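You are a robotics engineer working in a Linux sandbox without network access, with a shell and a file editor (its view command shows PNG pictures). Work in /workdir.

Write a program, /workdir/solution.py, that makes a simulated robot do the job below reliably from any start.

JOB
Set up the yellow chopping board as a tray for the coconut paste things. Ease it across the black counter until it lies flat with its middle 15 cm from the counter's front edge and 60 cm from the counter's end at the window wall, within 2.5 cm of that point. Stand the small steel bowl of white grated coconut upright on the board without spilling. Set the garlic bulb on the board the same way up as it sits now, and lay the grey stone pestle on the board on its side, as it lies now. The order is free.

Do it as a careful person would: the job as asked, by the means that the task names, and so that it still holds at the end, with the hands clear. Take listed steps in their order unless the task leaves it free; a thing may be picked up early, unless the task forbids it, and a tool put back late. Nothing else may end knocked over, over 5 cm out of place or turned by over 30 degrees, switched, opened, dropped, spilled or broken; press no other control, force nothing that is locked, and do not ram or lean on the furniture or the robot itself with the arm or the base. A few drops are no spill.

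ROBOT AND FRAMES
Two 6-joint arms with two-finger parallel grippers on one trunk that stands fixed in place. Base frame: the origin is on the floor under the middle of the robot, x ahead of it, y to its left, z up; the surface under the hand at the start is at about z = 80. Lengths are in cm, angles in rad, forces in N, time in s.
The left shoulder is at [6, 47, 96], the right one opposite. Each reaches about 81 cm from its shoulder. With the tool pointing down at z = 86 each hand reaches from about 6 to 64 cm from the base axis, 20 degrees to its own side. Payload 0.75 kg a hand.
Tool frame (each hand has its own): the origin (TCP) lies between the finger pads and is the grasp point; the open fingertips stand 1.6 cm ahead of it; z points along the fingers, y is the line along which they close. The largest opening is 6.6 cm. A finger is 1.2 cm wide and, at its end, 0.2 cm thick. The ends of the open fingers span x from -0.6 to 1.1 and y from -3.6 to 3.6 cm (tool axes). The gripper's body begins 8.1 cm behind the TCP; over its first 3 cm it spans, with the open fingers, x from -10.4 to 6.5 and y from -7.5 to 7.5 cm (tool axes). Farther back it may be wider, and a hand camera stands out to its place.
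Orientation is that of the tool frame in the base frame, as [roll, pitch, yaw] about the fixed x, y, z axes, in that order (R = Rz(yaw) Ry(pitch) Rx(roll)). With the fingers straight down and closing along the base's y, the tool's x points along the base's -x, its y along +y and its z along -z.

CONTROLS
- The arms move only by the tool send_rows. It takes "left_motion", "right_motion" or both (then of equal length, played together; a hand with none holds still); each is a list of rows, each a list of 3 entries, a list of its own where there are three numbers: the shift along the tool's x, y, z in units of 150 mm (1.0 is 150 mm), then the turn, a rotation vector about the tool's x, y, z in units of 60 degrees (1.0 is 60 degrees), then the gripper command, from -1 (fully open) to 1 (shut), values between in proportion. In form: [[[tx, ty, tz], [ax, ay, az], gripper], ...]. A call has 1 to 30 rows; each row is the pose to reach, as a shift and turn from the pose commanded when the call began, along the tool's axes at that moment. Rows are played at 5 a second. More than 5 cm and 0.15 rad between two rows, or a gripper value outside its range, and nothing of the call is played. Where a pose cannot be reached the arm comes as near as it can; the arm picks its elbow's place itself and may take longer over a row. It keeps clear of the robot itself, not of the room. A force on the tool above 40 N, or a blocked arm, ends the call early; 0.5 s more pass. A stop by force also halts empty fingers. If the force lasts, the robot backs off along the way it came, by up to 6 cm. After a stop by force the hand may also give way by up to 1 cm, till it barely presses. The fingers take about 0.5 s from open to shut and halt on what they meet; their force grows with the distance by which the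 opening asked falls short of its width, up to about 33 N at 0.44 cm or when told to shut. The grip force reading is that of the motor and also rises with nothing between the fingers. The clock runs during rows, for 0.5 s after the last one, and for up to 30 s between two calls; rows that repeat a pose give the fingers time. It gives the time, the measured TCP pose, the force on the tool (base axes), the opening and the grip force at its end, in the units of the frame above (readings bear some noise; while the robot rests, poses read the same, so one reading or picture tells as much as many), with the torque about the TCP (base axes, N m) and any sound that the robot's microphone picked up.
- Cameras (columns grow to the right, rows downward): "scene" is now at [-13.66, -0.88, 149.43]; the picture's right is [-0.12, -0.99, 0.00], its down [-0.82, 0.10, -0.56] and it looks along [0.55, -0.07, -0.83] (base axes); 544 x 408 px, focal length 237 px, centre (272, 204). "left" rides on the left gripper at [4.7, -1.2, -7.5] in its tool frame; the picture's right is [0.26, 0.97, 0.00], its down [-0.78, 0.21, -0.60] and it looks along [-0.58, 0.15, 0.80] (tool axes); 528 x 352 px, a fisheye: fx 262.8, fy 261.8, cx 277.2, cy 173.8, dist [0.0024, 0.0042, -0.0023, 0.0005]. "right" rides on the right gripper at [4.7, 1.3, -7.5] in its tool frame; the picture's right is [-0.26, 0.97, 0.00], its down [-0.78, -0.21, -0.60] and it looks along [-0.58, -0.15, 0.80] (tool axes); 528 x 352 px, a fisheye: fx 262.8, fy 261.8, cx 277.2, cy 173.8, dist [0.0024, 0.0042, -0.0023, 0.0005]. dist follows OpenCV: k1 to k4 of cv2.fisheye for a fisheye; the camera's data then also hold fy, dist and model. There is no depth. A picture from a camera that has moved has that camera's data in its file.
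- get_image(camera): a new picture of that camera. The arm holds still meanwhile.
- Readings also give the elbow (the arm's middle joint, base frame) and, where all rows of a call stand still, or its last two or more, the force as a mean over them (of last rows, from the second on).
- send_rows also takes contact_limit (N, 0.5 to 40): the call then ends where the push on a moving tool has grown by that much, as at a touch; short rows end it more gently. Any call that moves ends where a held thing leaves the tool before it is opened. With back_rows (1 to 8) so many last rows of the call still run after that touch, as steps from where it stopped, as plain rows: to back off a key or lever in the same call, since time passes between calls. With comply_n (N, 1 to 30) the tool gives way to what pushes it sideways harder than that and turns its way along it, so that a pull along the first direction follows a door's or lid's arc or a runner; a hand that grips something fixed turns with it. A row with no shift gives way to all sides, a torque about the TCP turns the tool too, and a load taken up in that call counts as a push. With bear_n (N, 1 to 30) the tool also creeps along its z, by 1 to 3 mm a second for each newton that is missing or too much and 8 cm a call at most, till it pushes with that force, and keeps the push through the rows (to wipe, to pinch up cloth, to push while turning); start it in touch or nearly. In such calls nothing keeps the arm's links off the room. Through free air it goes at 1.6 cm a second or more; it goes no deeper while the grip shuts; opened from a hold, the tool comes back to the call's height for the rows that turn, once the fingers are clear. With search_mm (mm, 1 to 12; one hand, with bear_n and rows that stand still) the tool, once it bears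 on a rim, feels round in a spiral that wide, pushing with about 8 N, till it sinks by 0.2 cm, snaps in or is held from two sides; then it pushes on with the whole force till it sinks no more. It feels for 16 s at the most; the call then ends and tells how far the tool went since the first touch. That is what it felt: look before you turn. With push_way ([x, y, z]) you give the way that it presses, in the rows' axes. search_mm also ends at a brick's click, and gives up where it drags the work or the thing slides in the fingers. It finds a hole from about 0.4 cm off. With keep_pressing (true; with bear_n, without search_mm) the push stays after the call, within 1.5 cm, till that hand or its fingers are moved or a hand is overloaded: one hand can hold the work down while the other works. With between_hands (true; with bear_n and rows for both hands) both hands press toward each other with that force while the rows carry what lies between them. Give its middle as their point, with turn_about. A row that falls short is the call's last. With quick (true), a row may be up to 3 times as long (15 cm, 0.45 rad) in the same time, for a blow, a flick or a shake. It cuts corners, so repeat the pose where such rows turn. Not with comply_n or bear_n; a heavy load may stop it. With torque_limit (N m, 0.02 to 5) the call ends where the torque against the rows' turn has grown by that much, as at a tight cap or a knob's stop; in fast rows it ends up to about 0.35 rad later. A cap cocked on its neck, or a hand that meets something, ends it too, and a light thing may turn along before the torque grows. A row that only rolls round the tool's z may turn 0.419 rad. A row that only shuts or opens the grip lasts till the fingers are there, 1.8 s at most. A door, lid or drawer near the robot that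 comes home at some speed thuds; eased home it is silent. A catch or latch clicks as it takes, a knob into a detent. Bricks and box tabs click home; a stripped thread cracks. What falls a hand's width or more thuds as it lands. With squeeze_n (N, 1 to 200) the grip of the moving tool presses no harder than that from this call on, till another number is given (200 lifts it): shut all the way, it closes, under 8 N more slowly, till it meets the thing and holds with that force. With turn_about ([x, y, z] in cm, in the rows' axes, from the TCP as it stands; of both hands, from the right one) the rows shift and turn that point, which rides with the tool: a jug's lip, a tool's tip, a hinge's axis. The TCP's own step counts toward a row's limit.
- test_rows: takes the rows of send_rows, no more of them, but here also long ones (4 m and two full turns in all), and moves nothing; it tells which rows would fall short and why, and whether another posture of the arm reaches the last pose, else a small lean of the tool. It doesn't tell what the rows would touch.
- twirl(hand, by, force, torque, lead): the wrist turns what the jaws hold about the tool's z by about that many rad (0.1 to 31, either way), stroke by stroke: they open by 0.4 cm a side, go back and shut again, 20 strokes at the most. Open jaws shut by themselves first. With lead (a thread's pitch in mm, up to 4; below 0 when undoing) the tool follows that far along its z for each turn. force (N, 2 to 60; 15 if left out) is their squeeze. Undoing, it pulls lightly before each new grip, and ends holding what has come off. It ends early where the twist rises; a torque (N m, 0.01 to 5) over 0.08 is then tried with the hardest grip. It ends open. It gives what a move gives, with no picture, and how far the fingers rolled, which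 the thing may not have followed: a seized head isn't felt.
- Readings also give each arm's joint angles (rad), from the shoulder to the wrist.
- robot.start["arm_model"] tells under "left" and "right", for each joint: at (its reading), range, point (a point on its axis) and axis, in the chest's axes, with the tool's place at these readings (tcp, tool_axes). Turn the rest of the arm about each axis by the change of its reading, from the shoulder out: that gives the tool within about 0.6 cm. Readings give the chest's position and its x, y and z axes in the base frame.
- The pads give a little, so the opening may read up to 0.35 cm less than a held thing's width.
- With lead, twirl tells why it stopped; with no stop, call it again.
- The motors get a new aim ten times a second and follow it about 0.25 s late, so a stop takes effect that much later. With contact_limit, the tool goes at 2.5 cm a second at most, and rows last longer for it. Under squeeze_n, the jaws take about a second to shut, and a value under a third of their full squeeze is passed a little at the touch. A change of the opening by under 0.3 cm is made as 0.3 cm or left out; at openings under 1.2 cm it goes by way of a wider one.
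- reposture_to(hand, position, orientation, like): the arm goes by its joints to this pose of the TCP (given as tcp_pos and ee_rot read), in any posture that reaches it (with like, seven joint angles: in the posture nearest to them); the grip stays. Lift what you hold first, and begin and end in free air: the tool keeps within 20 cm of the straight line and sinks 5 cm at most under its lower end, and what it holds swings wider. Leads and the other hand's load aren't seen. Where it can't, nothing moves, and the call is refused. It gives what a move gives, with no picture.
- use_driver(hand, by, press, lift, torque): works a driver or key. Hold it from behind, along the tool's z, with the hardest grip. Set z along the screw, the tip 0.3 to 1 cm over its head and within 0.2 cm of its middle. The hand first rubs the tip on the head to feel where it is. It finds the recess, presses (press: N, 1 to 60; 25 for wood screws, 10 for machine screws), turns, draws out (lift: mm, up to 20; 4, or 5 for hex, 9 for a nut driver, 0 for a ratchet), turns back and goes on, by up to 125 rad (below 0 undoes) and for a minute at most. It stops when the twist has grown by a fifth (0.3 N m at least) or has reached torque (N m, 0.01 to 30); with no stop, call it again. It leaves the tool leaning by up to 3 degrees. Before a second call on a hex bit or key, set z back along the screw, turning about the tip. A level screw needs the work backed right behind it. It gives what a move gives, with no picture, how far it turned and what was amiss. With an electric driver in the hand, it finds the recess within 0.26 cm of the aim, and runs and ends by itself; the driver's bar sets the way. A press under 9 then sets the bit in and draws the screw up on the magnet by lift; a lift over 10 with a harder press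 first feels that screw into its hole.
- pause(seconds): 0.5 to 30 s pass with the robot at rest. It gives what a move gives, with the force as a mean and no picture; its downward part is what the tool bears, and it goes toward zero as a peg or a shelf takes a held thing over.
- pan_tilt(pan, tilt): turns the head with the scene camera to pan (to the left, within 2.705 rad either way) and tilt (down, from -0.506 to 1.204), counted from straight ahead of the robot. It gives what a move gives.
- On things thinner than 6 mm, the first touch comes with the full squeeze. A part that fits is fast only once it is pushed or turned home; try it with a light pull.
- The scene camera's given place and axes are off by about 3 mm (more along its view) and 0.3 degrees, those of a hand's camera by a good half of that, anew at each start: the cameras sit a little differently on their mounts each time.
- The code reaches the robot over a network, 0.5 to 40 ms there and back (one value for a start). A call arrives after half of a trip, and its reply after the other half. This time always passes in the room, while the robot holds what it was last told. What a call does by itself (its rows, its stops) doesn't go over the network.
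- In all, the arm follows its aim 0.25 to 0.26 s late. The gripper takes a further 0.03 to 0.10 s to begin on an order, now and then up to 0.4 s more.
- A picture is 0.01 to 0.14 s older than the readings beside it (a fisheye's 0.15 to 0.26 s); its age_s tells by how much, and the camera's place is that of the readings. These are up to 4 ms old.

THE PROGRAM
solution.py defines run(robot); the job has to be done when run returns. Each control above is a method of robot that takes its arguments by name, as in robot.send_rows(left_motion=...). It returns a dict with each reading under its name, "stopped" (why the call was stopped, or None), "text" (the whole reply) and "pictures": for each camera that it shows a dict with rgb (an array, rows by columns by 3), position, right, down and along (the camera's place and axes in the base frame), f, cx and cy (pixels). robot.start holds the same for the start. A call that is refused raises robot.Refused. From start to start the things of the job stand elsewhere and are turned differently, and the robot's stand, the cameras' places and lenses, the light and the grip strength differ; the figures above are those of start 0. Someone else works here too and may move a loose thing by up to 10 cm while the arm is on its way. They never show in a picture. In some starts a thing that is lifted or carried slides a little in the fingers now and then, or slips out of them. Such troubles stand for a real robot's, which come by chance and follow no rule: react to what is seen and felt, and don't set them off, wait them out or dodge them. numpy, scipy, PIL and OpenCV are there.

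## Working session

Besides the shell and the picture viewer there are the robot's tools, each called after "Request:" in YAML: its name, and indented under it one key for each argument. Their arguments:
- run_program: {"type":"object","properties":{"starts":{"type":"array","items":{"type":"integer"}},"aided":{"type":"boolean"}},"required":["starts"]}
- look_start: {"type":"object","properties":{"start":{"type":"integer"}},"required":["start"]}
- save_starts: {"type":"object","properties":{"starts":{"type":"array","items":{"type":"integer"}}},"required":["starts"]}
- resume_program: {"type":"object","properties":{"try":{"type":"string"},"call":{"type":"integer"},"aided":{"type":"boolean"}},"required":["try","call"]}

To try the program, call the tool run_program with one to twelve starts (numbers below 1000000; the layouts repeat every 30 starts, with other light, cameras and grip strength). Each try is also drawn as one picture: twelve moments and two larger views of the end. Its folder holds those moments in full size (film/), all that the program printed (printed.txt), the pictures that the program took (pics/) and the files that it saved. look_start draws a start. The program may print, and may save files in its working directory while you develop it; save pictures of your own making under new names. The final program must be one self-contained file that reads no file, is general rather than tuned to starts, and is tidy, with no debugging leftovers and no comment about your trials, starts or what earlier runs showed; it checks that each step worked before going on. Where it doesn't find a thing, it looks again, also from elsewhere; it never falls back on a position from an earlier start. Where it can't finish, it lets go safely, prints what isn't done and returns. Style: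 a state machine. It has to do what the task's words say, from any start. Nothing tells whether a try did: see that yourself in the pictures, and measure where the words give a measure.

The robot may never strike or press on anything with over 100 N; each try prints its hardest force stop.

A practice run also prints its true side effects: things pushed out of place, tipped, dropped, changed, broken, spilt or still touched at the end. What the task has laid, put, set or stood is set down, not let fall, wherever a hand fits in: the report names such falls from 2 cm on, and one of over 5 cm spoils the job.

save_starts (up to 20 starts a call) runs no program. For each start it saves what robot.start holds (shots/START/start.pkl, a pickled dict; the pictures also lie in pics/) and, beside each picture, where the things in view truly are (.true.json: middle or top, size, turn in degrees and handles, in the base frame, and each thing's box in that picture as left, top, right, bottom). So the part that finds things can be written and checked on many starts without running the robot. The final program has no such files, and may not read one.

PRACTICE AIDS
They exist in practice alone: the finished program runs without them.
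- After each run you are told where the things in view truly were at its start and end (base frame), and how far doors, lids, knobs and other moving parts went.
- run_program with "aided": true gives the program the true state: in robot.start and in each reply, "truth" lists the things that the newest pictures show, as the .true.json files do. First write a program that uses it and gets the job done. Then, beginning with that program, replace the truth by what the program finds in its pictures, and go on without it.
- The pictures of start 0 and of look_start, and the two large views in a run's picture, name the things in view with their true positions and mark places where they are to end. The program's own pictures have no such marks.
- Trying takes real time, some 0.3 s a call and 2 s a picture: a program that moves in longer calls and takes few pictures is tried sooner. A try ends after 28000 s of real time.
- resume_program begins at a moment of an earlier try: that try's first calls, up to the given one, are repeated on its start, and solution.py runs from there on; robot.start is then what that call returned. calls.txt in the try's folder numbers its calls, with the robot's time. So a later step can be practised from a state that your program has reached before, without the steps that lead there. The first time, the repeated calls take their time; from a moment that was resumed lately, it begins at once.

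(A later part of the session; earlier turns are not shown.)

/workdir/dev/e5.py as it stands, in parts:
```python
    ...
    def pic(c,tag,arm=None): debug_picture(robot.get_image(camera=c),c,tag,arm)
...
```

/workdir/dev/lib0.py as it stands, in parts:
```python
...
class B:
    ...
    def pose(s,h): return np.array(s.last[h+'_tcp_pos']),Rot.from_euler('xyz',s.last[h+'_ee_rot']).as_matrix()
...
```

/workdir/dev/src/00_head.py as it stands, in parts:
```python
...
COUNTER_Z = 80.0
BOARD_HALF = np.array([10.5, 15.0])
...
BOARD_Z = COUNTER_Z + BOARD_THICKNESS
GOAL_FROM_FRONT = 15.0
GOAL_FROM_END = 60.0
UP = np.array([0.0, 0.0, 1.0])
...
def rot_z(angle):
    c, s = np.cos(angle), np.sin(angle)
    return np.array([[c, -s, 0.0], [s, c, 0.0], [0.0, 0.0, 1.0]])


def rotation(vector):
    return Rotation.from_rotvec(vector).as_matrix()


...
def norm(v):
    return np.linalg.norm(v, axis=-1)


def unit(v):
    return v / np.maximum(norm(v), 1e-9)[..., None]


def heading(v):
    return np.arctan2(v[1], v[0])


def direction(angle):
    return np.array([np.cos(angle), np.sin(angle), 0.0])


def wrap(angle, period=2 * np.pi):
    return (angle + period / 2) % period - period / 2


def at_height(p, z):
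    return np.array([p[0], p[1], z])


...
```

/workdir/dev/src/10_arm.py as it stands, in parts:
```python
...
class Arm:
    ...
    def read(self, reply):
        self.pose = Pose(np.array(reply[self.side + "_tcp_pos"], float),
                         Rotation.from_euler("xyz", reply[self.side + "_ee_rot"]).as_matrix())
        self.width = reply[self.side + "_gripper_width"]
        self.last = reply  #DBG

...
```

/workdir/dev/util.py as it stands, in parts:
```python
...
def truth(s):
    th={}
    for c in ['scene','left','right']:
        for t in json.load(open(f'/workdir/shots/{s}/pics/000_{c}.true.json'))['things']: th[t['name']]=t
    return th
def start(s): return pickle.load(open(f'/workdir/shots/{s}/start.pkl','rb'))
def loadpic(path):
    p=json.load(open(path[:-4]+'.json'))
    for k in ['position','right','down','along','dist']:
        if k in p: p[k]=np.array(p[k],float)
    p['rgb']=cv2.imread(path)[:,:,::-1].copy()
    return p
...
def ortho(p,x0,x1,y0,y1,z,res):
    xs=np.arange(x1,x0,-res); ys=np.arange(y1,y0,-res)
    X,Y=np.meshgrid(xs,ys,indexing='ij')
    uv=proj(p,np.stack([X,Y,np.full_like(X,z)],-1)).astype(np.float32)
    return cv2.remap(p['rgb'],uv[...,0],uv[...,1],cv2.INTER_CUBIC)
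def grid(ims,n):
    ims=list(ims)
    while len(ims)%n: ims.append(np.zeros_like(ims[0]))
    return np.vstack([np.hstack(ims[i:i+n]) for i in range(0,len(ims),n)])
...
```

Request:
run_program:
  starts: [6]
  aided: true

```text
start 6: the program ran to its end; ended at 129 s after 87 calls; force stops 0; side effects: none; picture: runs/007_start6/film.png
truly, at the start (base frame, cm): yellow chopping board middle [34.8, -1.0, 80.4], turned 0.0 degrees; counter front strip top [38.0, 40.0, 80.0], turned -90.0 degrees; coconut bowl middle [40.8, -30.4, 82.1], turned -149.0 degrees; garlic bulb middle [53.9, -7.3, 82.1], turned 144.0 degrees; pestle middle [33.7, 27.3, 81.9], turned -90.0 degrees; trivet middle [35.6, -49.0, 80.9], turned -90.0 degrees; right burner knob middle [65.7, 20.6, 86.8], turned to 0.0 degrees (shut 0.0, open 180.0); serving spoon middle [54.6, 30.0, 81.1], turned 86.0 degrees; green plastic basin middle [71.1, -7.5, 85.6], turned -90.0 degrees
truly, at the end (base frame, cm): yellow chopping board middle [36.8, -2.4, 80.4], turned 4.0 degrees; counter front strip top [38.0, 40.0, 80.0], turned -90.0 degrees; coconut bowl middle [39.0, -24.5, 82.1], turned -74.0 degrees; garlic bulb middle [53.9, -7.3, 82.1], turned 144.0 degrees; pestle middle [35.9, 4.9, 82.8], turned -17.0 degrees; trivet middle [35.6, -49.0, 80.9], turned -90.0 degrees; blender plug middle [55.0, -63.8, 96.0], turned 180.0 degrees; serving spoon middle [54.6, 30.0, 81.1], turned 86.0 degrees; blender speed dial middle [65.7, -46.0, 88.5], turned to 0.0 degrees (shut 0.0, open 120.0); left burner knob middle [65.7, 55.0, 86.8], turned to 0.0 degrees (shut 0.0, open 180.0); blender cord middle [64.6, -58.7, 82.4]; small steel bowl middle [72.1, 43.4, 93.3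], turned -90.0 degrees; grocery cupboard drawer middle [54.3, -40.0, 67.8], slid to 0.0 (shut 0.0, open 59.5); wooden spatula middle [72.4, 53.9, 99.5], turned 39.0 degrees; blender jug middle [75.0, -48.5, 105.3], turned -90.0 degrees
truly, parts that move: right burner knob turns from 0 (shut) to 180 (open) degrees: 0 at the start, 0 to 0 on the way, 0 at the end; left burner knob turns from 0 (shut) to 180 (open) degrees: 0 at the start, 0 to 0 on the way, 0 at the end; grocery cupboard drawer slides from 0 (shut) to 595 (open) mm: 0 at the start, 0 to 0 on the way, 0 at the end; blender speed dial turns from 0 (shut) to 120 (open) degrees: 0 at the start, 0 to 0 on the way, 0 at the end
```

```bash
cd /workdir; sed 's/  */ /g; s/\[ /[/g; s/ \]/]/g' runs/007_start6/notes.txt | grep -v "^TEXT" | awk '/^PIC/{s=$0; n=split($0,a,"]y"); tag=$4; if(tag=="bowl"){sub(/yell.*coco/,"coco",s); sub(/garl.*coco/,"coco",s)} else {gsub(/garl\[[^]]*\]y[-0-9]*t[0-9]*/,"",s); gsub(/coco\[[^]]*\]y[-0-9]*t[0-9]*/,"",s)} print s; next} {print}' | cut -c1-150
```

```text
move left [31.99 46.99 102.] err [-0.19 -0.04 0.08] bias [9.61 -12.22 8.86] w 6.6 F [12.3, -1.6, 5.1] 3.6
move right [31.99 -47.01 102.] err [-0.04 0.17 0.36] bias [-2.74 -9.64 0.] w 6.6 F [12.9, 0.8, 6.1] 7.1
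PIC 0 scene survey yell[34.8, -1.0, 80.4]y0t0  pest[33.7, 27.3, 81.9]y-90t0 
move right [35.48 -32.94 92.68] err [0.05 0.12 0.] bias [0.41 0.47 -0.43] w 4.0 F [-10.1, -6.3, -0.7] 12.6
PIC 1 right bowl far coco[40.8, -30.4, 82.1]y-149t0
move right [36.05 -32.67 83.7] err [-0.11 0.1 0.02] bias [0.41 -0.78 0.81] w 4.0 F [2.5, 2.3, 7.9] 16.0
PIC 2 right bowl at coco[40.8, -30.4, 82.1]y-149t0
PIC 3 right bowl grip 4 coco[39.9, -29.1, 82.1]y-130t0
move right [35.99 -32.65 86.06] err [0.07 0.01 0.02] bias [0.41 -1.24 1.02] w 0.2 F [-0.5, 0.0, -11.1] 20.3
PIC 4 right bowl up coco[40.1, -29.3, 84.3]y-131t5
move right [36.05 -32.67 82.9] err [0.2 0.06 0.55] bias [0.41 -1.24 1.02] w 0.26 F [-4.4, 0.0, 19.2] 23.1
PIC 5 right bowl down coco[40.2, -29.1, 82.1]y-130t0
PIC 6 right bowl free coco[40.2, -29.0, 82.1]y-130t0
move right [35.56 -32.9 92.44] err [0.12 -0.04 -0.02] bias [0.41 0.82 -0.91] w 3.96 F [0.4, -0.5, -10.5] 28.2
move right [33.95 -32.29 92.51] err [-0.01 -0.15 -0.1] bias [-3.71 0.4 2.34] w 3.96 F [13.8, 5.8, 1.2] 29.6
PIC 7 right bowl far coco[40.2, -29.0, 82.1]y-130t0
move right [35.6 -31.42 83.71] err [-0.05 0.2 -0.03] bias [0.84 1.55 1.91] w 3.96 F [3.7, 0.5, 6.8] 33.1
PIC 8 right bowl at coco[40.2, -29.0, 82.1]y-130t0
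PIC 9 right bowl grip 12 coco[39.2, -27.0, 82.4]y-103t4
move right [35.48 -31.25 86.06] err [0.15 0.07 0.13] bias [0.84 -0.27 1.4] w 0.22 F [-1.0, 1.4, -12.4] 37.5
PIC 10 right bowl up coco[39.4, -27.1, 85.1]y-103t5
move right [35.6 -31.42 82.91] err [0.22 0. 0.48] bias [0.84 -0.27 1.4] w 0.22 F [-2.0, -2.3, 19.2] 40.5
PIC 11 right bowl down coco[39.5, -27.1, 82.4]y-103t5
PIC 12 right bowl free coco[39.6, -27.0, 82.1]y-103t0
move right [34.03 -32.32 92.17] err [0.06 -0.03 -0.] bias [0.84 -0.38 1.94] w 4.02 F [0.3, 0.3, -10.8] 45.6
move right [32.55 -31.2 92.19] err [0.01 -0.16 -0.17] bias [-4.07 1.54 4.06] w 4.02 F [11.8, 7.1, 0.2] 46.9
PIC 13 right bowl far coco[39.6, -27.0, 82.1]y-103t0
move right [35.19 -29.62 83.73] err [0.1 0.25 0.26] bias [1.31 -1.4 0.42] w 4.02 F [-9.9, -7.6, 2.7] 50.5
move right [35.19 -29.62 83.73] err [-0.13 -0.15 -0.14] bias [-1.15 -1.85 6.32] w 4.02 F [1.5, 2.3, 6.2] 51.9
PIC 14 right bowl at coco[39.6, -27.0, 82.1]y-103t0
PIC 15 right bowl grip 20 coco[38.4, -25.1, 82.9]y-74t11
move right [35.03 -29.91 85.97] err [0.24 0.21 0.12] bias [-1.15 1.69 -1.93] w 0.22 F [2.0, 0.1, -10.2] 56.6
move right [35.03 -29.91 85.97] err [-0.11 0.01 -0.08] bias [0.52 1.52 0.95] w 0.22 F [10.4, 7.5, -4.0] 58.0
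PIC 16 right bowl up coco[38.4, -25.3, 85.4]y-74t11
move right [35.19 -29.62 82.93] err [0.03 0. 0.26] bias [0.52 1.52 0.95] w 0.22 F [-4.8, -3.8, 11.1] 60.9
PIC 17 right bowl down coco[38.5, -24.8, 82.8]y-73t12
PIC 18 right bowl free coco[39.0, -24.5, 82.1]y-74t0
move right [32.5 -31.23 91.63] err [0.05 -0.02 0.07] bias [1.22 0.56 0.41] w 4.02 F [1.8, -0.9, -10.3] 66.0
move right [31.99 -47.01 102.] err [0.05 -0.01 0.02] bias [0.1 1.66 -1.02] w 4.02 F [-10.0, 0.2, -6.5] 69.7
move left [33.7 28.63 90.89] err [0.22 0.08 -0.01] bias [1.33 2.16 -2.78] w 6.6 F [-9.7, 6.0, 0.8] 75.0
PIC 19 left pestle far yell[34.8, -1.0, 80.4]y0t0  pest[33.7, 27.3, 81.9]y-90t0 
move left [33.7 26.3 82.2] err [-0.23 0.19 -0.06] bias [-0.18 -1.93 4.89] w 6.6 F [3.8, -0.2, 6.7] 78.4
move left [33.7 26.3 82.2] err [0.18 0. 0.06] bias [0.3 -1.41 1.6] w 6.6 F [-10.2, 3.9, 3.2] 79.8
PIC 20 left pestle at yell[34.8, -1.0, 80.4]y0t0  pest[33.7, 27.3, 81.9]y-90t0 
PIC 21 left pestle grip yell[34.8, -1.0, 80.4]y0t0  pest[34.1, 27.3, 81.9]y-89t3 
move left [33.95 26.29 85.22] err [-0.03 0.08 -0.26] bias [0.3 -1.41 1.6] w 2.88 F [-0.5, -0.6, -15.4] 83.5
PIC 22 left pestle up yell[34.8, -1.0, 80.4]y0t0  pest[34.0, 27.3, 84.7]y-89t3 
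move left [33.95 26.29 85.22] err [0.02 0.1 -0.12] bias [0.3 0.73 1.6] w 2.88 F [0.2, -0.5, -14.5] 84.9
move left [34.38 16.14 85.22] err [0.09 -0.23 0.17] bias [-2.97 -0.13 -0.78] w 2.84 F [-9.4, 11.3, -1.2] 87.9
move left [34.8 6. 85.22] err [0.13 -0.11 0.27] bias [-1.77 -2.5 -3.11] w 2.84 F [-8.2, 15.1, -2.4] 90.6
PIC 23 left pestle over yell[34.8, -1.0, 80.4]y0t0  pest[34.4, 6.4, 84.8]y-21t3 
move left [34.8 6. 82.3] err [0.14 -0.17 1.2] bias [-1.77 -2.5 -3.11] w 2.82 F [-0.3, -0.8, 16.1] 93.2
PIC 24 left pestle down yell[34.8, -1.0, 80.4]y0t0  pest[34.4, 6.4, 82.8]y-21t3 
PIC 25 left pestle free yell[34.8, -1.0, 80.4]y0t0  pest[34.4, 6.3, 82.8]y-21t0 
move left [32.61 6.9 92.09] err [0.06 0.15 0.] bias [0.57 -4.39 -0.34] w 5.52 F [0.3, 0.5, -8.8] 97.9
move left [31.99 46.99 102.] err [-0.01 0.01 -0.14] bias [2.76 -1.78 0.68] w 5.52 F [-10.4, -1.3, -7.2] 101.6
PIC 26 scene survey yell[34.8, -1.0, 80.4]y0t0  pest[34.4, 6.3, 82.8]y-21t0 
move right [34.8 -1. 92.] err [0.04 0.06 0.03] bias [-0.12 0.13 -0.19] w 0.0 F [-7.8, -14.9, -0.5] 108.7
move right [34.8 -1. 84.] err [-0.08 -0.06 -0.13] bias [-0.12 -0.67 5.54] w 0.0 F [2.6, 3.1, 5.8] 111.4
move right [34.8 -1. 81.6] err [0.17 0.3 1.18] bias [-0.12 -0.67 5.54] w 0.0 F [-3.4, -6.1, 19.2] 113.6
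move right [34.97 -0.7 82.78] err [0.01 0.01 -0.01] bias [-0.12 -0.67 5.54] w 0.0 F [-4.9, -9.3, 17.8] 114.9
move right [37.58 -2.69 82.78] err [-0.6 0.44 0.1] bias [-0.12 -0.67 5.54] w 0.0 F [2.8, 12.4, 0.7] 117.2
PIC 27 scene drag yell[35.1, -1.2, 80.4]y0t0  pest[34.6, 6.2, 82.8]y-21t0 
move right [40.17 -4.7 82.78] err [-0.87 0.97 0.09] bias [-0.12 -0.67 5.54] w 0.0 F [-14.9, -6.1, 10.7] 119.8
PIC 28 scene drag yell[36.8, -2.4, 80.4]y4t0  pest[35.9, 4.9, 82.8]y-17t0 
move right [39.28 -3.72 90.89] err [0.12 0.13 0.24] bias [-0.12 0.59 -2.16] w 0.0 F [0.2, -1.1, -9.6] 124.0
move right [31.99 -47.01 102.] err [0.05 0.01 -0.06] bias [-2.32 -1.31 0.93] w 0.0 F [2.6, 0.4, -8.3] 127.9
PIC 29 scene survey yell[36.8, -2.4, 80.4]y4t0  pest[35.9, 4.9, 82.8]y-17t0 
```

```bash
cd /workdir; python3 -c "
import sys; sys.path.insert(0,'dev')
from util import *
L=pickle.load(open('runs/007_start6/log.pkl','rb'))
ims=[]
def W(a): return cv2.cvtColor(np.clip(a.min(2)*1.3,0,255).astype(np.uint8),cv2.COLOR_GRAY2BGR)
for p in [L[29]['pic'],loadpic('runs/004_start0/pics/077_scene.png')]:
    c=p['rgb'][130:262,170:434]
    ims+=[cv2.resize(x,(792,396),interpolation=cv2.INTER_CUBIC) for x in (c[:,:,::-1],W(c))]
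top=grid(ims,2)
ims=[cv2.resize(W(L[i]['pic']['rgb']),(396,264),interpolation=cv2.INTER_AREA) for i in (7,8,9,10,19,20,23,25)]
cv2.imwrite('dev/a.png',np.vstack([top,grid(ims,4)]))
"
```

```text
(no output)
```

View /workdir/dev/a.png

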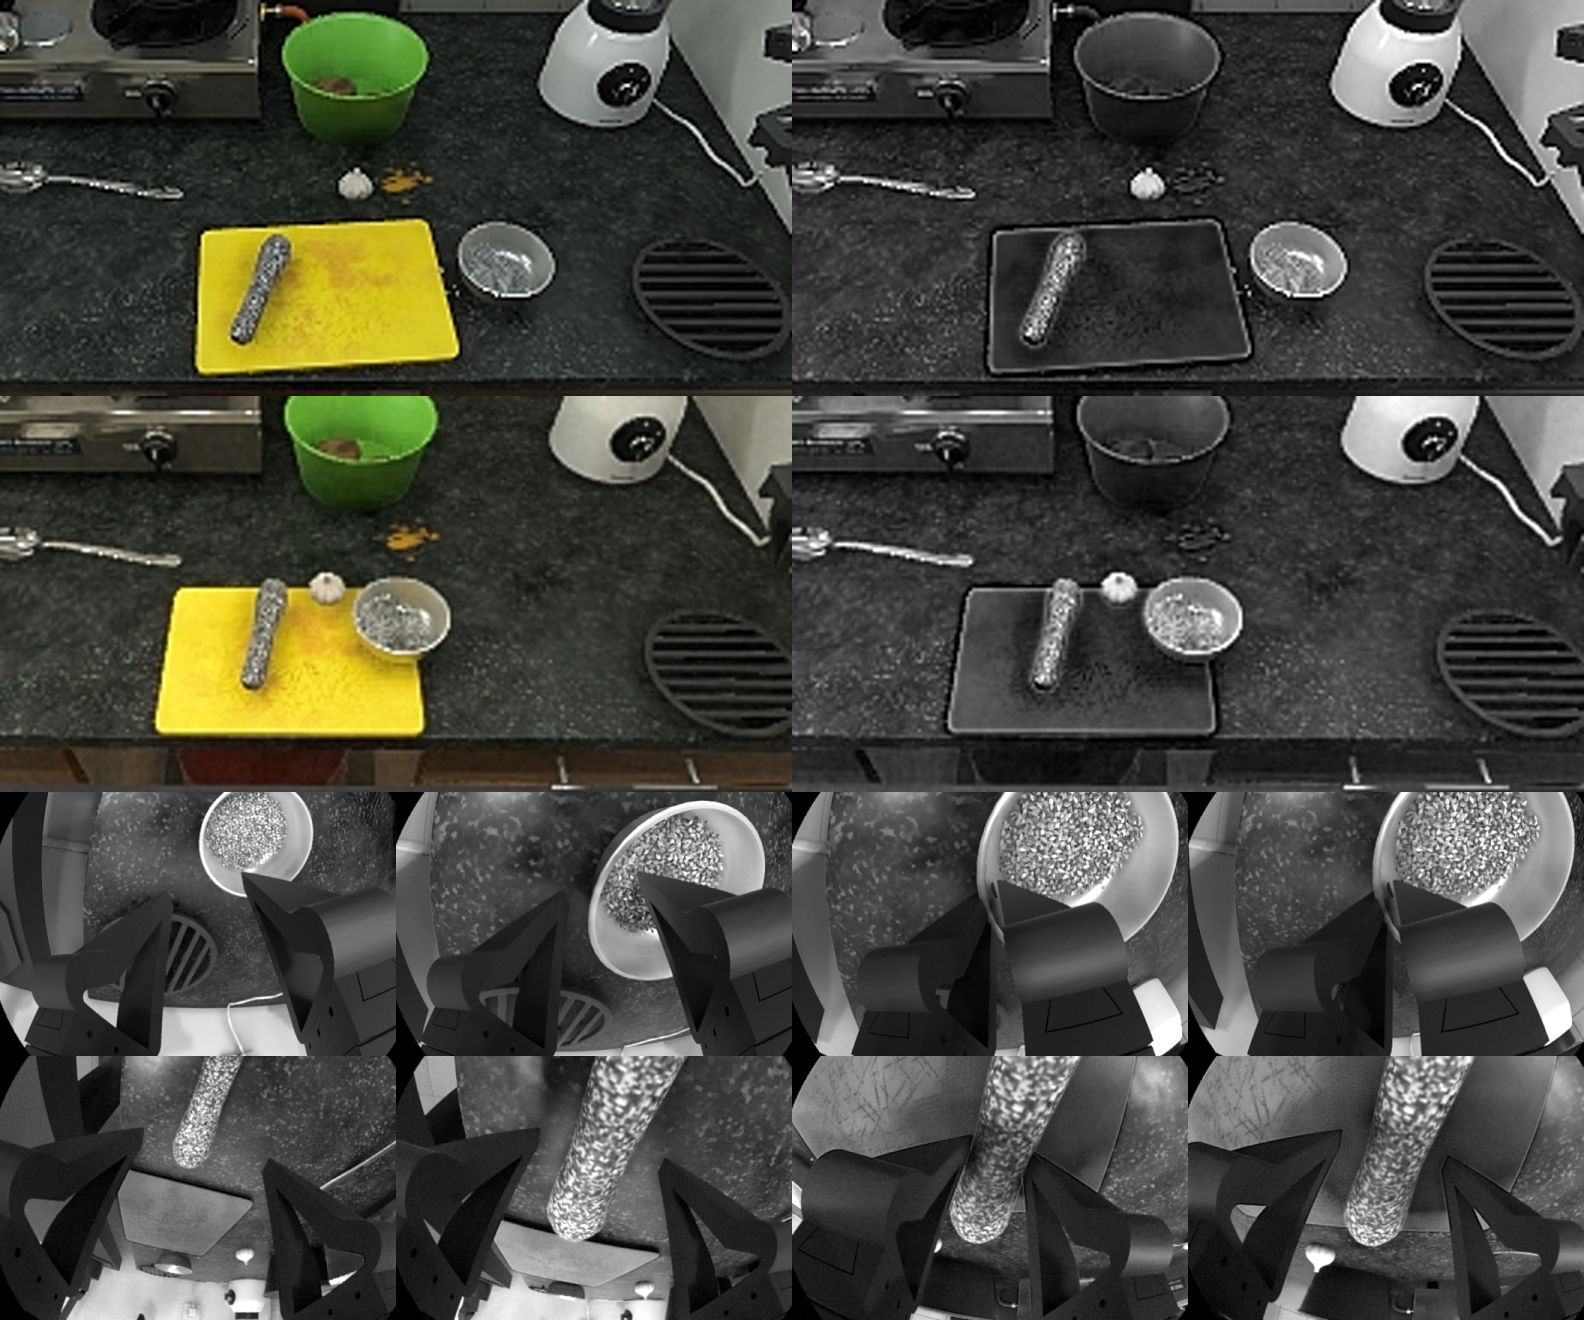

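```bash
cd /workdir; python3 -c "
import sys; sys.path.insert(0,'dev')
from util import *
ims=[]
for s,p in [(6,pickle.load(open('runs/007_start6/log.pkl','rb'))[0]['pic']),(12,None),(2,None),(16,None),(3,None)]:
    p=p or start(s)['pictures']['scene']; t=truth(s)['counter front strip']['top']
    res=0.085; fx=t[0]-13
    o=ortho(p,fx-8,fx+7,-76,55,80,res)[:,:,::-1].copy()
    o=np.clip(255*(o/200.)**0.6,0,255).astype(np.uint8)
    u=int((55-(t[1]-105))/res); v=int(7/res)
    for k in range(0,1600,100): cv2.circle(o,(u-k,v),1,(0,0,255),-1)
    cv2.putText(o,str(s),(5,18),0,.6,(0,0,255),2)
    ims.append(o[:176])
cv2.imwrite('dev/a.png',grid(ims,1))
"
```

```text
(no output)
```

View /workdir/dev/a.png

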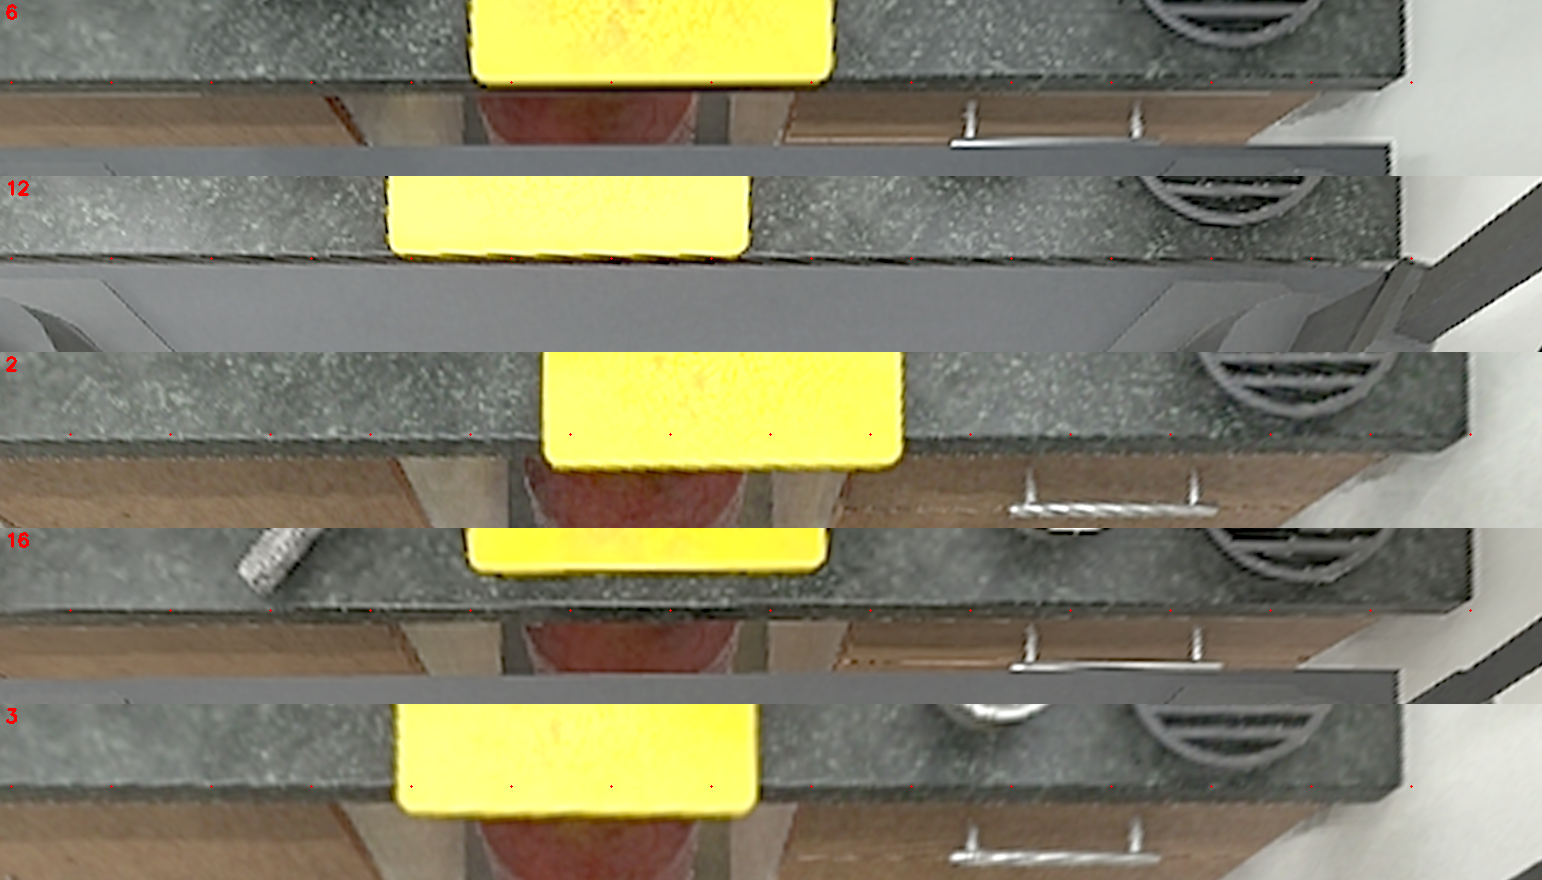

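```bash
cd /workdir/dev/src; cat > 20_see.py <<'E'

# ---------------------------------------------------------------- shapes

class Thing:
    """A body of revolution, made of spheres, whose middle is at `centre`.

    `spheres` lists rings as (place along the axis, ring radius, sphere radius). The middle lies
    `height` above what the thing rests on. `foot` and `girth` are radii of its base and its body.
    """

    name = ""
    spheres = ()
    height = top = foot = girth = half_length = 0.0
    grain = 0.12

    def __init__(self, centre, axis=UP):
        self.centre, self.axis = np.array(centre, float), unit(np.array(axis, float))
        self.match = 0.0

    @classmethod
    def resting(cls, place, support, yaw=0.0):
        return cls(at_height(place, support + cls.height))

    @property
    def support(self):
        return self.centre[2] - self.height

    def spine(self):
        """Points along the thing as seen from above."""
        steps = np.linspace(-1, 1, 9) if self.half_length else np.zeros(1)
        return self.centre + np.outer(steps * self.half_length, self.axis)

    def _around(self, count):
        first = unit(np.cross(self.axis, np.eye(3)[np.argmin(np.abs(self.axis))]))
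        angles = np.arange(count)[:, None] * 2 * np.pi / count
        return np.cos(angles) * first + np.sin(angles) * np.cross(self.axis, first)

    def balls(self):
        centres, radii = [], []
        for along, ring, radius in self.spheres:
            points = self.centre + along * self.axis + ring * self._around(12 if ring else 1)
            centres.append(points)
            radii += [radius] * len(points)
        return np.vstack(centres), np.array(radii)

    def outline(self, eye):
        """Points of the outline as seen from the eye, and their outward normals."""
        centres, radii = self.balls()
        rays = unit(centres - eye)
        side = unit(np.cross(rays, self.axis + 1e-6))
        angles = np.arange(20)[:, None, None] * np.pi / 10
        normals = np.cos(angles) * side + np.sin(angles) * np.cross(side, rays)
        slope = (radii / norm(centres - eye))[:, None]
        normals = normals * np.sqrt(1 - slope ** 2) - rays * slope
        points = (centres + radii[:, None] * normals).reshape(-1, 3)
        free = ~covered(points, eye, centres, radii - 0.015)
        return points[free], normals.reshape(-1, 3)[free]

    def filling(self):
        """Points well inside the thing."""
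        centres, radii = self.balls()
        return centres[radii > 0.8]


class Garlic(Thing):
    name = "garlic bulb"
    spheres = ((-0.15, 0.88, 1.33), (0.25, 0.0, 1.35), (1.45, 0.0, 0.5), (1.9, 0.0, 0.36),
               (2.3, 0.0, 0.32))
    height, top, foot, girth = 1.5, 4.1, 2.0, 2.25


class Pestle(Thing):
    """Its axis points from the thin end to the thick one."""

    name = "pestle"
    spheres = tuple((s, 0.0, np.interp(s, [-6.25, -3.0, 1.0, 5.65], [1.3, 1.3, 1.45, 1.9]))
                    for s in np.linspace(-6.25, 5.65, 15))
    height, top, foot, girth, half_length = 1.65, 3.9, 1.2, 1.9, 5.9
    grain = 0.2
    balance = 1.0

    @classmethod
    def resting(cls, place, support, yaw=0.0):
        return cls(at_height(place, support + cls.height), direction(yaw) + 0.05 * UP)


class Bowl(Thing):
    """Its middle is that of its rim, and the rim is its outline."""

    name = "coconut bowl"
    spheres = ((-1.0, 3.6, 1.6), (-1.5, 0.0, 2.6))
    height, top, foot, girth = 4.1, 4.2, 4.0, 5.5

    def outline(self, eye):
        spokes = self._around(60)
        points = self.centre + self.girth * spokes
        normals = unit(np.cross(np.cross(self.axis, spokes), points - eye))
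        return points, normals * np.sign(np.sum(normals * spokes, axis=1))[:, None]

    def filling(self):
        return self.centre + np.vstack([radius * self._around(12) for radius in (1.5, 3.0, 4.5)])


class Board:
    name = "chopping board"
    grain = 0.12

    def __init__(self, centre, axis):
        self.centre, self.axis = at_height(centre, BOARD_Z), unit(at_height(axis, 0.0))
        self.match = 0.0

    @property
    def yaw(self):
        return wrap(heading(self.axis), np.pi)

    def place(self, xy):
        return self.centre + rot_z(self.yaw) @ at_height(xy, 0.0)

    def depth(self, points):
        """How far inside the board's edge the points lie, seen from above."""
        beyond = np.abs((points - self.centre) @ rot_z(self.yaw))[..., :2] - BOARD_HALF
        return -norm(np.maximum(beyond, 0)) - np.minimum(beyond.max(axis=-1), 0)

    def outline(self, eye):
        points, normals = [], []
        for i, sign in itertools.product((0, 1), (-1, 1)):
            out, along = sign * rot_z(self.yaw)[:, i], rot_z(self.yaw)[:, 1 - i]
            steps = np.arange(1.5 - BOARD_HALF[1 - i], BOARD_HALF[1 - i] - 1.4)
            edge = self.centre + BOARD_HALF[i] * out + np.outer(steps, along)
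            if (eye - edge[0]) @ out > 0:
                edge[:, 2] = COUNTER_Z
            across = unit(np.cross(along, edge - eye))
            points.append(edge)
            normals.append(across * np.sign(across @ out)[:, None])
        return np.vstack(points), np.vstack(normals)

    def filling(self):
        return np.array([self.place(BOARD_HALF * [i, j])
                         for i, j in itertools.product(np.linspace(-0.85, 0.85, 7), repeat=2)])


def covered(points, eye, centres, radii):
    """Whether each point's line of sight passes through one of the spheres."""
    along = unit(points - eye) @ (centres - eye).T
    return np.any((norm(centres - eye) ** 2 - along ** 2 < radii ** 2) & (along > 0), axis=1)


def finger_balls(pose, opening):
    """Spheres that fill the two fingers."""
    along, radii = np.array([[1.25, 0.6, -0.2, -1.2, -2.4, -3.8, -5.4, -7.0],
                             [0.35, 0.5, 0.7, 1.0, 1.4, 1.8, 2.0, 2.0]])
    local = [np.c_[np.full(8, 0.2), sign * (opening / 2 + radii - 0.1), along] for sign in (-1, 1)]
    return pose.p + np.vstack(local) @ pose.R.T, np.tile(radii, 2)


# ---------------------------------------------------------------- pictures

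class View:
    """A picture with its camera. `pale` shows white and grey things, `yellow` the board."""

    def __init__(self, picture, fingers=None):
        self.eye = np.array(picture["position"], float)
        self.axes = np.array([picture["right"], picture["down"], picture["along"]], float)
        self.focal = np.array([picture["f"], picture.get("fy", picture["f"])])
        self.middle = np.array([picture["cx"], picture["cy"]]) - 0.5
        self.distortion = picture["dist"] if picture.get("model") == "fisheye" else None
        self.fingers = fingers
        rgb = np.asarray(picture["rgb"], np.float32)
        red, green, blue = np.moveaxis(rgb, 2, 0)
        high, low = rgb.max(axis=2), rgb.min(axis=2)
        self.grey = rgb.mean(axis=2)
        self.pale = np.maximum(low - 0.7 * np.maximum(0.72 * high - low, 0), 0)
        self.yellow = np.maximum(np.minimum(red, green) - blue - 2 * np.maximum(
            0.78 * red - green, 0) - 2 * np.maximum(green - red - 10, 0), 0)
        self.green = np.maximum(green - np.maximum(red, blue), 0)

    def project(self, points):
        local = (points - self.eye) @ self.axes.T
        if self.distortion is None:
            scale = 1 / np.maximum(local[..., 2], 1e-3)
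        else:
            radius = np.maximum(norm(local[..., :2]), 1e-6)
            angle = np.arctan2(radius, local[..., 2])
            scale = angle * np.polyval(np.r_[self.distortion[::-1], 1.0], angle ** 2) / radius
        return self.middle + self.focal * local[..., :2] * scale[..., None]

    def sample(self, image, points):
        uv = self.project(points)
        return ndimage.map_coordinates(image, [uv[..., 1], uv[..., 0]], order=1, mode="nearest")

    def shows(self, points):
        uv = self.project(points)
        inside = np.all((uv > 3) & (uv < np.array(self.grey.shape[::-1]) - 4), axis=-1)
        if self.fingers is not None:
            inside &= ~covered(points, self.eye, *self.fingers) & (norm(uv - self.middle) < 265)
        return inside

    def smoothed(self, image, size, place):
        """The image blurred over that many cm at the place."""
        return cv2.GaussianBlur(image, (0, 0), max(size * self.focal[0] / norm(place - self.eye), 0.3))


def plane_grid(xs, ys, z):
    x, y = np.meshgrid(xs, ys, indexing="ij")
    return np.stack([x, y, np.full_like(x, z)], axis=-1)


def find_edges(view, image, points, normals, reach):
    """Along each normal, the distance to the sharpest fall in the image, and its relative size."""
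    step, half = 0.06, 4
    count = int(reach / step) + half
    offsets = np.arange(-count, count + 1) * step
    profiles = view.sample(image, points[:, None] + offsets[:, None] * normals[:, None])
    means = ndimage.uniform_filter1d(profiles, 2 * half - 1, axis=1, mode="nearest")
    inner, outer, offsets = means[:, :-2 * half], means[:, 2 * half:], offsets[half:-half]
    fall = (inner - outer) / np.sqrt(inner + outer + 20) * np.exp(-0.3 * (offsets / reach) ** 2)
    best = np.argmax(fall, axis=1)
    rows = np.arange(len(points))
    return offsets[best], ((inner - outer) / (inner + outer + 20))[rows, best]


def visible_outline(view, thing):
    points, normals = thing.outline(view.eye)
    shown = view.shows(points + 0.2 * normals)
    return points[shown], normals[shown]


def fit_outline(view, image, thing, shift_spread, turn_spread, reaches=(1.0, 0.6, 0.4, 0.3, 0.3)):
    """Move the thing onto its outline in the image and rate the match from 0 to 1.

    The spreads tell how far it may be expected to shift along, and turn about, x, y and z.
    """
    image = view.smoothed(image, thing.grain, thing.centre)
    prior = np.diag(1 / np.r_[shift_spread, turn_spread])
    gone = np.zeros(6)
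    thing.match = 0.0
    for reach in reaches:
        points, normals = visible_outline(view, thing)
        if len(points) < 10:
            return thing
        offsets, contrast = find_edges(view, image, points, normals, reach)
        rows = np.c_[normals, np.cross(points - thing.centre, normals)]
        trust = np.clip(contrast / 0.12, 0, 1) * np.sqrt(40 / len(points)) / 0.15
        change = np.zeros(6)
        for scale in (reach, 0.4 * reach, 0.15, 0.12):
            weights = trust / np.sqrt(1 + ((offsets - rows @ change) / scale) ** 2)
            change = np.linalg.lstsq(np.vstack([rows * weights[:, None], prior]),
                                     np.r_[offsets * weights, -prior @ gone], rcond=None)[0]
        gone += change
        thing.centre, thing.axis = thing.centre + change[:3], rotation(change[3:]) @ thing.axis
    points, normals = visible_outline(view, thing)
    filling = thing.filling()
    filling = filling[view.shows(filling)]
    if len(points) >= 10 and len(filling):
        offsets, contrast = find_edges(view, image, points, normals, 0.7)
        outside = np.median(view.sample(image, points + 0.8 * normals))
        inside = view.sample(image, filling)
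        on_edge = np.clip(contrast / 0.12, 0, 1) * np.exp(-(offsets / 0.4) ** 4)
        thing.match = np.mean(on_edge) * np.mean(np.clip((inside / (outside + 5) - 1) / 0.4, 0, 1))
        thing.brightness = np.median(inside)
    return thing


def find_goal(view):
    """The place for the board's middle, from the counter's front edge and its end, or None."""
    step = 0.1
    xs, ys = np.arange(10.0, 48.0, step), np.arange(-50.0, 45.0, 1.0)
    image = np.log(view.grey + 10)

    def falls(yaw):
        strip = view.sample(image, plane_grid(xs, ys, COUNTER_Z) @ rot_z(yaw).T)
        return np.median(ndimage.gaussian_filter1d(strip, 3.0, axis=0, order=1), axis=1) / step

    yaw = max(np.radians(np.arange(-8, 8.1, 0.5)), key=lambda a: np.sum(falls(a) ** 2))
    fall = falls(yaw)
    peaks = np.flatnonzero((fall == ndimage.maximum_filter1d(fall, 15)) & (fall > 0.13))
    if not len(peaks):
        return None
    front = xs[peaks[-1]]
    ys = np.arange(-95.0, -35.0, step)
    strip = view.sample(view.grey, plane_grid(front + np.arange(2.0, 18.0, 0.5), ys, COUNTER_Z)
                        @ rot_z(yaw).T)
    rise = -np.median(ndimage.gaussian_filter1d(strip, 3.0, axis=1, order=1), axis=0) / step
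    if rise.max() < 40:
        return None
    debug('edges', front, ys[np.argmax(rise)], np.degrees(yaw), fall[peaks[-1]], fall[peaks[-1] + 12:].max(), rise.max())  #DBG
    return rot_z(yaw) @ [front + GOAL_FROM_FRONT, ys[np.argmax(rise)] + GOAL_FROM_END, BOARD_Z]


def find_board(view, area):
    grid = plane_grid(*area, BOARD_Z)
    yellow = view.sample(view.yellow, grid)
    mask = ndimage.binary_opening(yellow > max(0.5 * np.percentile(yellow, 98), 40), iterations=2)
    labels, count = ndimage.label(mask)
    if not count:
        return None
    sizes = np.bincount(labels.ravel())[1:]
    points = grid[np.isin(labels, 1 + np.flatnonzero(sizes > 0.1 * sizes.max()))]
    centre, sides, degrees = cv2.minAreaRect(points[:, :2].astype(np.float32))
    board = Board(centre, direction(np.radians(degrees + (90 if sides[0] > sides[1] else 0))))
    fit_outline(view, view.yellow, board, [3, 3, 1e-3], [1e-4, 1e-4, 0.2], (1.5, 1.0, 0.6, 0.5))
    return board if board.match > 0.35 else None


def find_thing(view, kind, area, board, known):
    """Search the counter for a thing of this kind, apart from those that are known already."""
    grid = plane_grid(*area, COUNTER_Z + kind.height + 0.4)
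    cell = area[0][1] - area[0][0]
    pale = view.sample(view.pale, grid)
    dark = np.median(pale)
    image = np.maximum(view.pale, dark)
    lit = np.clip((pale / dark - 1.25) / (2.0 if kind is Garlic else 0.9), 0, 1).astype(np.float32)
    for other in known:
        centres, radii = other.balls()
        lit[covered(grid.reshape(-1, 3), view.eye, centres, radii + 0.5).reshape(lit.shape)] = 0
    span = np.arange(-32, 33) * cell
    yaws = np.radians(np.arange(0, 180, 10)) if kind.half_length else [0.0]
    scores = []
    for yaw in yaws:
        local = np.abs(plane_grid(span, span, 0.0) @ rot_z(yaw))
        away = np.hypot(np.maximum(local[..., 0] - kind.half_length, 0), local[..., 1]) - kind.girth
        inside, around = away < -0.4, (away > 0.5) & (away < 1.7)
        kernel = inside / inside.sum() - around / around.sum()
        scores.append(cv2.filter2D(lit, -1, kernel.astype(np.float32)))
    score, best_yaw = np.max(scores, axis=0), np.argmax(scores, axis=0)
    peaks = np.argwhere((score == ndimage.maximum_filter(score, 13)) & (score > 0.25))
    found = []
    for i, j in sorted(peaks, key=lambda ij: -score[tuple(ij)])[:4]:
        support = BOARD_Z if board and board.depth(grid[i, j]) > 0 else COUNTER_Z
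        ray = grid[i, j] - view.eye
        place = view.eye + ray * (support + kind.height - view.eye[2]) / ray[2]
        for flip in (0.0, np.pi) if kind.half_length else (0.0,):
            thing = kind.resting(place, support, yaws[best_yaw[i, j]] + flip)
            fit_outline(view, image, thing, [2, 2, 1e-3], [1e-4, 1e-4, 0.2])
            thing.rank = thing.match + 0.5 * score[i, j]  #DBG
            found.append((thing.match + 0.5 * score[i, j], thing))
    debug('cand', kind.name, [(t.centre[:2].round(1).tolist(), round(float(t.match), 2), round(float(2 * (r - t.match)), 2)) for r, t in found])  #DBG
    best = max(found, key=lambda entry: entry[0], default=(0, None))[1]
    return best if best and best.match > 0.4 else None

E
cat > /workdir/dev/load.py <<'E'
import sys,glob; sys.path.insert(0,'/workdir/dev')
from util import *
for f in sorted(glob.glob('/workdir/dev/src/[0-9]*.py')): exec(compile(open(f).read(),f,'exec'))
MSG=[]
def debug(*a): MSG.append(' '.join(str(np.round(x,2)) if isinstance(x,(float,np.floating)) else str(x) for x in a))
def draw(pic,things,sc=1.5,fingers=None,gamma=.7):
    v=View(pic,fingers); im=cv2.resize(pic['rgb'][:,:,::-1],None,fx=sc,fy=sc,interpolation=cv2.INTER_CUBIC)
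    im=np.clip(255*(im/255.)**gamma,0,255).astype(np.uint8)
    for t in things:
        if t is None: continue
        P,_=t.outline(v.eye)
        for (u,w),ok in zip(v.project(P),v.shows(P)): cv2.circle(im,(int((u+.5)*sc),int((w+.5)*sc)),1,(0,0,255) if ok else (255,100,0),-1)
    return im
def true_things(th):
    out={}
    for K,n in ((Garlic,'garlic bulb'),(Pestle,'pestle'),(Bowl,'coconut bowl')):
        if n not in th: continue
        t=th[n]; out[K]=K.resting(t['centre'],t['foot_top_z'][0] if t['tilt']<2 else t['centre'][2]-t['size'][2]/2,np.radians(t['yaw']))
    t=th['yellow chopping board']; out[Board]=Board(t['centre'],direction(np.radians(t['yaw'])))
    return out
E
cat > /workdir/dev/t_scene.py <<'E'
exec(open('/workdir/dev/load.py').read())
import time
for s in range(20):
    p=start(s)['pictures']['scene']; th=truth(s); T=true_things(th); v=View(p); MSG.clear(); t0=time.time()
    g=find_goal(v); tg=np.array(th['counter front strip']['top'])+[2,-45,0]
    area=(np.arange(tg[0]-19,tg[0]+27,.3),np.arange(tg[1]-56,tg[1]+62,.3))
    b=find_board(v,area); line=f'{s:2d} goal {(g-tg)[:2] if g is not None else None} board {(b.centre-T[Board].centre)[:2]} {np.degrees(b.yaw):.1f} m{b.match:.2f}'
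    known=[]
    for K in (Bowl,Garlic,Pestle):
        t=find_thing(v,K,area,b,known)
        if t: known.append(t); line+=f' | {K.name[:4]} {(t.centre-T[K].centre)[:2]} m{t.match:.2f}'+(f' {np.degrees(wrap(heading(t.axis)-heading(T[K].axis))):.0f}' if K is Pestle else '')
        else: line+=f' | {K.name[:4]} None'
    print(line.replace('  ',' '),'%.1fs'%(time.time()-t0), MSG[0][-18:])
E
cd /workdir; python3 dev/t_scene.py
```

```text
 0 goal [0.26 0.55] board [0.29 0.04] -0.4 m1.00 | coco [-0.18 0.05] m0.74 | garl [ 0.38 -0.04] m0.99 | pest [0.66 0.39] m0.90 -2 0.4s 5 0.81 0.05 113.08
 1 goal [0.26 0.4 ] board [ 0.38 -0.19] -0.4 m0.96 | coco None | garl [ 0.76 -0.16] m0.94 | pest [ 0.83 -0.02] m0.95 -1 0.3s .5 0.76 0.02 91.81
 2 goal [-0.5 0.2] board [-0.42 -0.21] 0.3 m1.00 | coco [-0.64 -0.2 ] m0.83 | garl [-0.46 -0.19] m0.93 | pest [-0.13 -0.25] m0.97 0 0.3s 0 0.65 0.05 113.51
 3 goal [-0.1 0.7] board [-0.01 -0.05] -0.0 m0.99 | coco [-0.38 0.23] m0.66 | garl [-0.35 -0.02] m0.99 | pest [0.26 0.14] m0.93 -1 0.3s 0 0.62 0.02 104.63
 4 goal [0.1 0.1] board [ 0.22 -0.13] -0.2 m0.97 | coco [-0.08 -0.61] m0.49 | garl [ 0.39 -0.05] m0.88 | pest [0.7 0.41] m0.93 -0 0.3s 0 0.62 0.01 111.25
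 5 goal [ 0.2 -0. ] board [ 0.17 -0.26] -0.1 m1.00 | coco [ 0.06 -0.16] m0.72 | garl [ 0.23 -0.31] m0.96 | pest [ 0.3 -0.2] m0.97 1 0.3s .0 0.64 0.08 93.73
 6 goal [0.3 0.5] board [0.44 0.52] 0.1 m0.99 | coco [0.33 0.49] m0.59 | garl [0.78 0.5 ] m0.96 | pest [0.6 1.1] m0.88 -1 0.4s 0.0 0.9 0.09 99.16
 7 goal [-0.  0.5] board [0.04 0.31] -0.1 m0.98 | coco [-0.17 0.18] m0.70 | garl [0.23 0.26] m0.88 | pest [0.49 1.17] m0.91 -1 0.4s 0 0.66 0.11 143.16
 8 goal [-0.1 0.4] board [-0.  -0.27] -0.1 m0.99 | coco [-0.35 0.02] m0.63 | garl [-12.49 27.41] m0.86 | pest [ 0.12 -0.14] m0.91 0 0.4s 0 0.56 0.07 100.85
 9 goal [0.2 0.3] board [0.33 0.16] 0.2 m0.98 | coco [0.07 0.19] m0.63 | garl [0.25 0.09] m0.97 | pest [0.54 0.15] m0.96 1 0.3s 0 0.63 0.07 113.28
10 goal [-0.54 0.01] board [-0.21 -0.21] -0.0 m1.00 | coco [-0.4 -0.1] m0.71 | garl [-0.37 -0.4 ] m0.96 | pest [ 0.  -0.21] m0.88 -1 0.3s .5 0.9 0.02 123.97
11 goal [-0.76 0.94] board [-0.64 0.2 ] 0.1 m0.98 | coco [-0.84 0.52] m0.69 | garl [-0.64 0.39] m0.97 | pest [-0.5  0.22] m0.87 -0 0.3s .5 0.71 0.05 98.52
12 goal [0.26 0.79] board [0.24 0.49] -0.2 m0.99 | coco [-0.31 0.46] m0.68 | garl [0.17 0.64] m0.93 | pest [0.54 0.94] m0.97 -1 0.3s 5 1.17 0.09 117.39
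13 goal [-0.2 0.9] board [-0.1 -0.04] -0.0 m1.00 | coco [-0.58 0.05] m0.62 | garl [-0.51 -0.05] m0.87 | pest [ 0.01 -0.15] m0.96 0 0.3s 0 0.82 0.06 112.74
14 goal [-0.2 0.7] board [-0.02 0.03] -0.1 m0.98 | coco [-0.57 0.13] m0.66 | garl [0.01 0.12] m0.94 | pest [0.33 0.44] m0.94 -1 0.3s .0 0.7 0.08 100.75
15 goal [-0.1 0.9] board [-0.18 0.15] 0.1 m1.00 | coco [-0.44 0.44] m0.72 | garl [-0.27 0.3 ] m0.99 | pest [0.18 0.31] m0.94 -0 0.3s 0 0.61 0.06 111.76
16 goal [ 0.29 -0.15] board [ 0.39 -0.29] 0.4 m0.99 | coco [ 0.31 -0.13] m0.65 | garl [ 0.33 -0.1 ] m0.94 | pest [ 0.11 -0.29] m0.92 -0 0.3s 0.5 0.93 0.1 94.43
17 goal [ 0.1 -0. ] board [ 0.24 -0.12] -0.2 m0.95 | coco [-0.04 -0.22] m0.64 | garl [-24.34 45.26] m0.84 | pest [0.71 0.03] m0.92 1 0.3s .0 0.43 0.05 96.75
18 goal [-0.01 0.08] board [0.27 0.03] 0.3 m0.99 | coco None | garl [0.34 0.13] m0.97 | pest [0.42 0.28] m0.83 1 0.3s .0 0.94 0.03 124.9
19 goal [-0.1 0.7] board [0.07 0.46] 0.1 m0.97 | coco [-0.07 0.56] m0.67 | garl [-23.76 14.67] m0.85 | pest [0.14 0.65] m0.97 -1 0.3s 0 0.79 0.07 101.49
```

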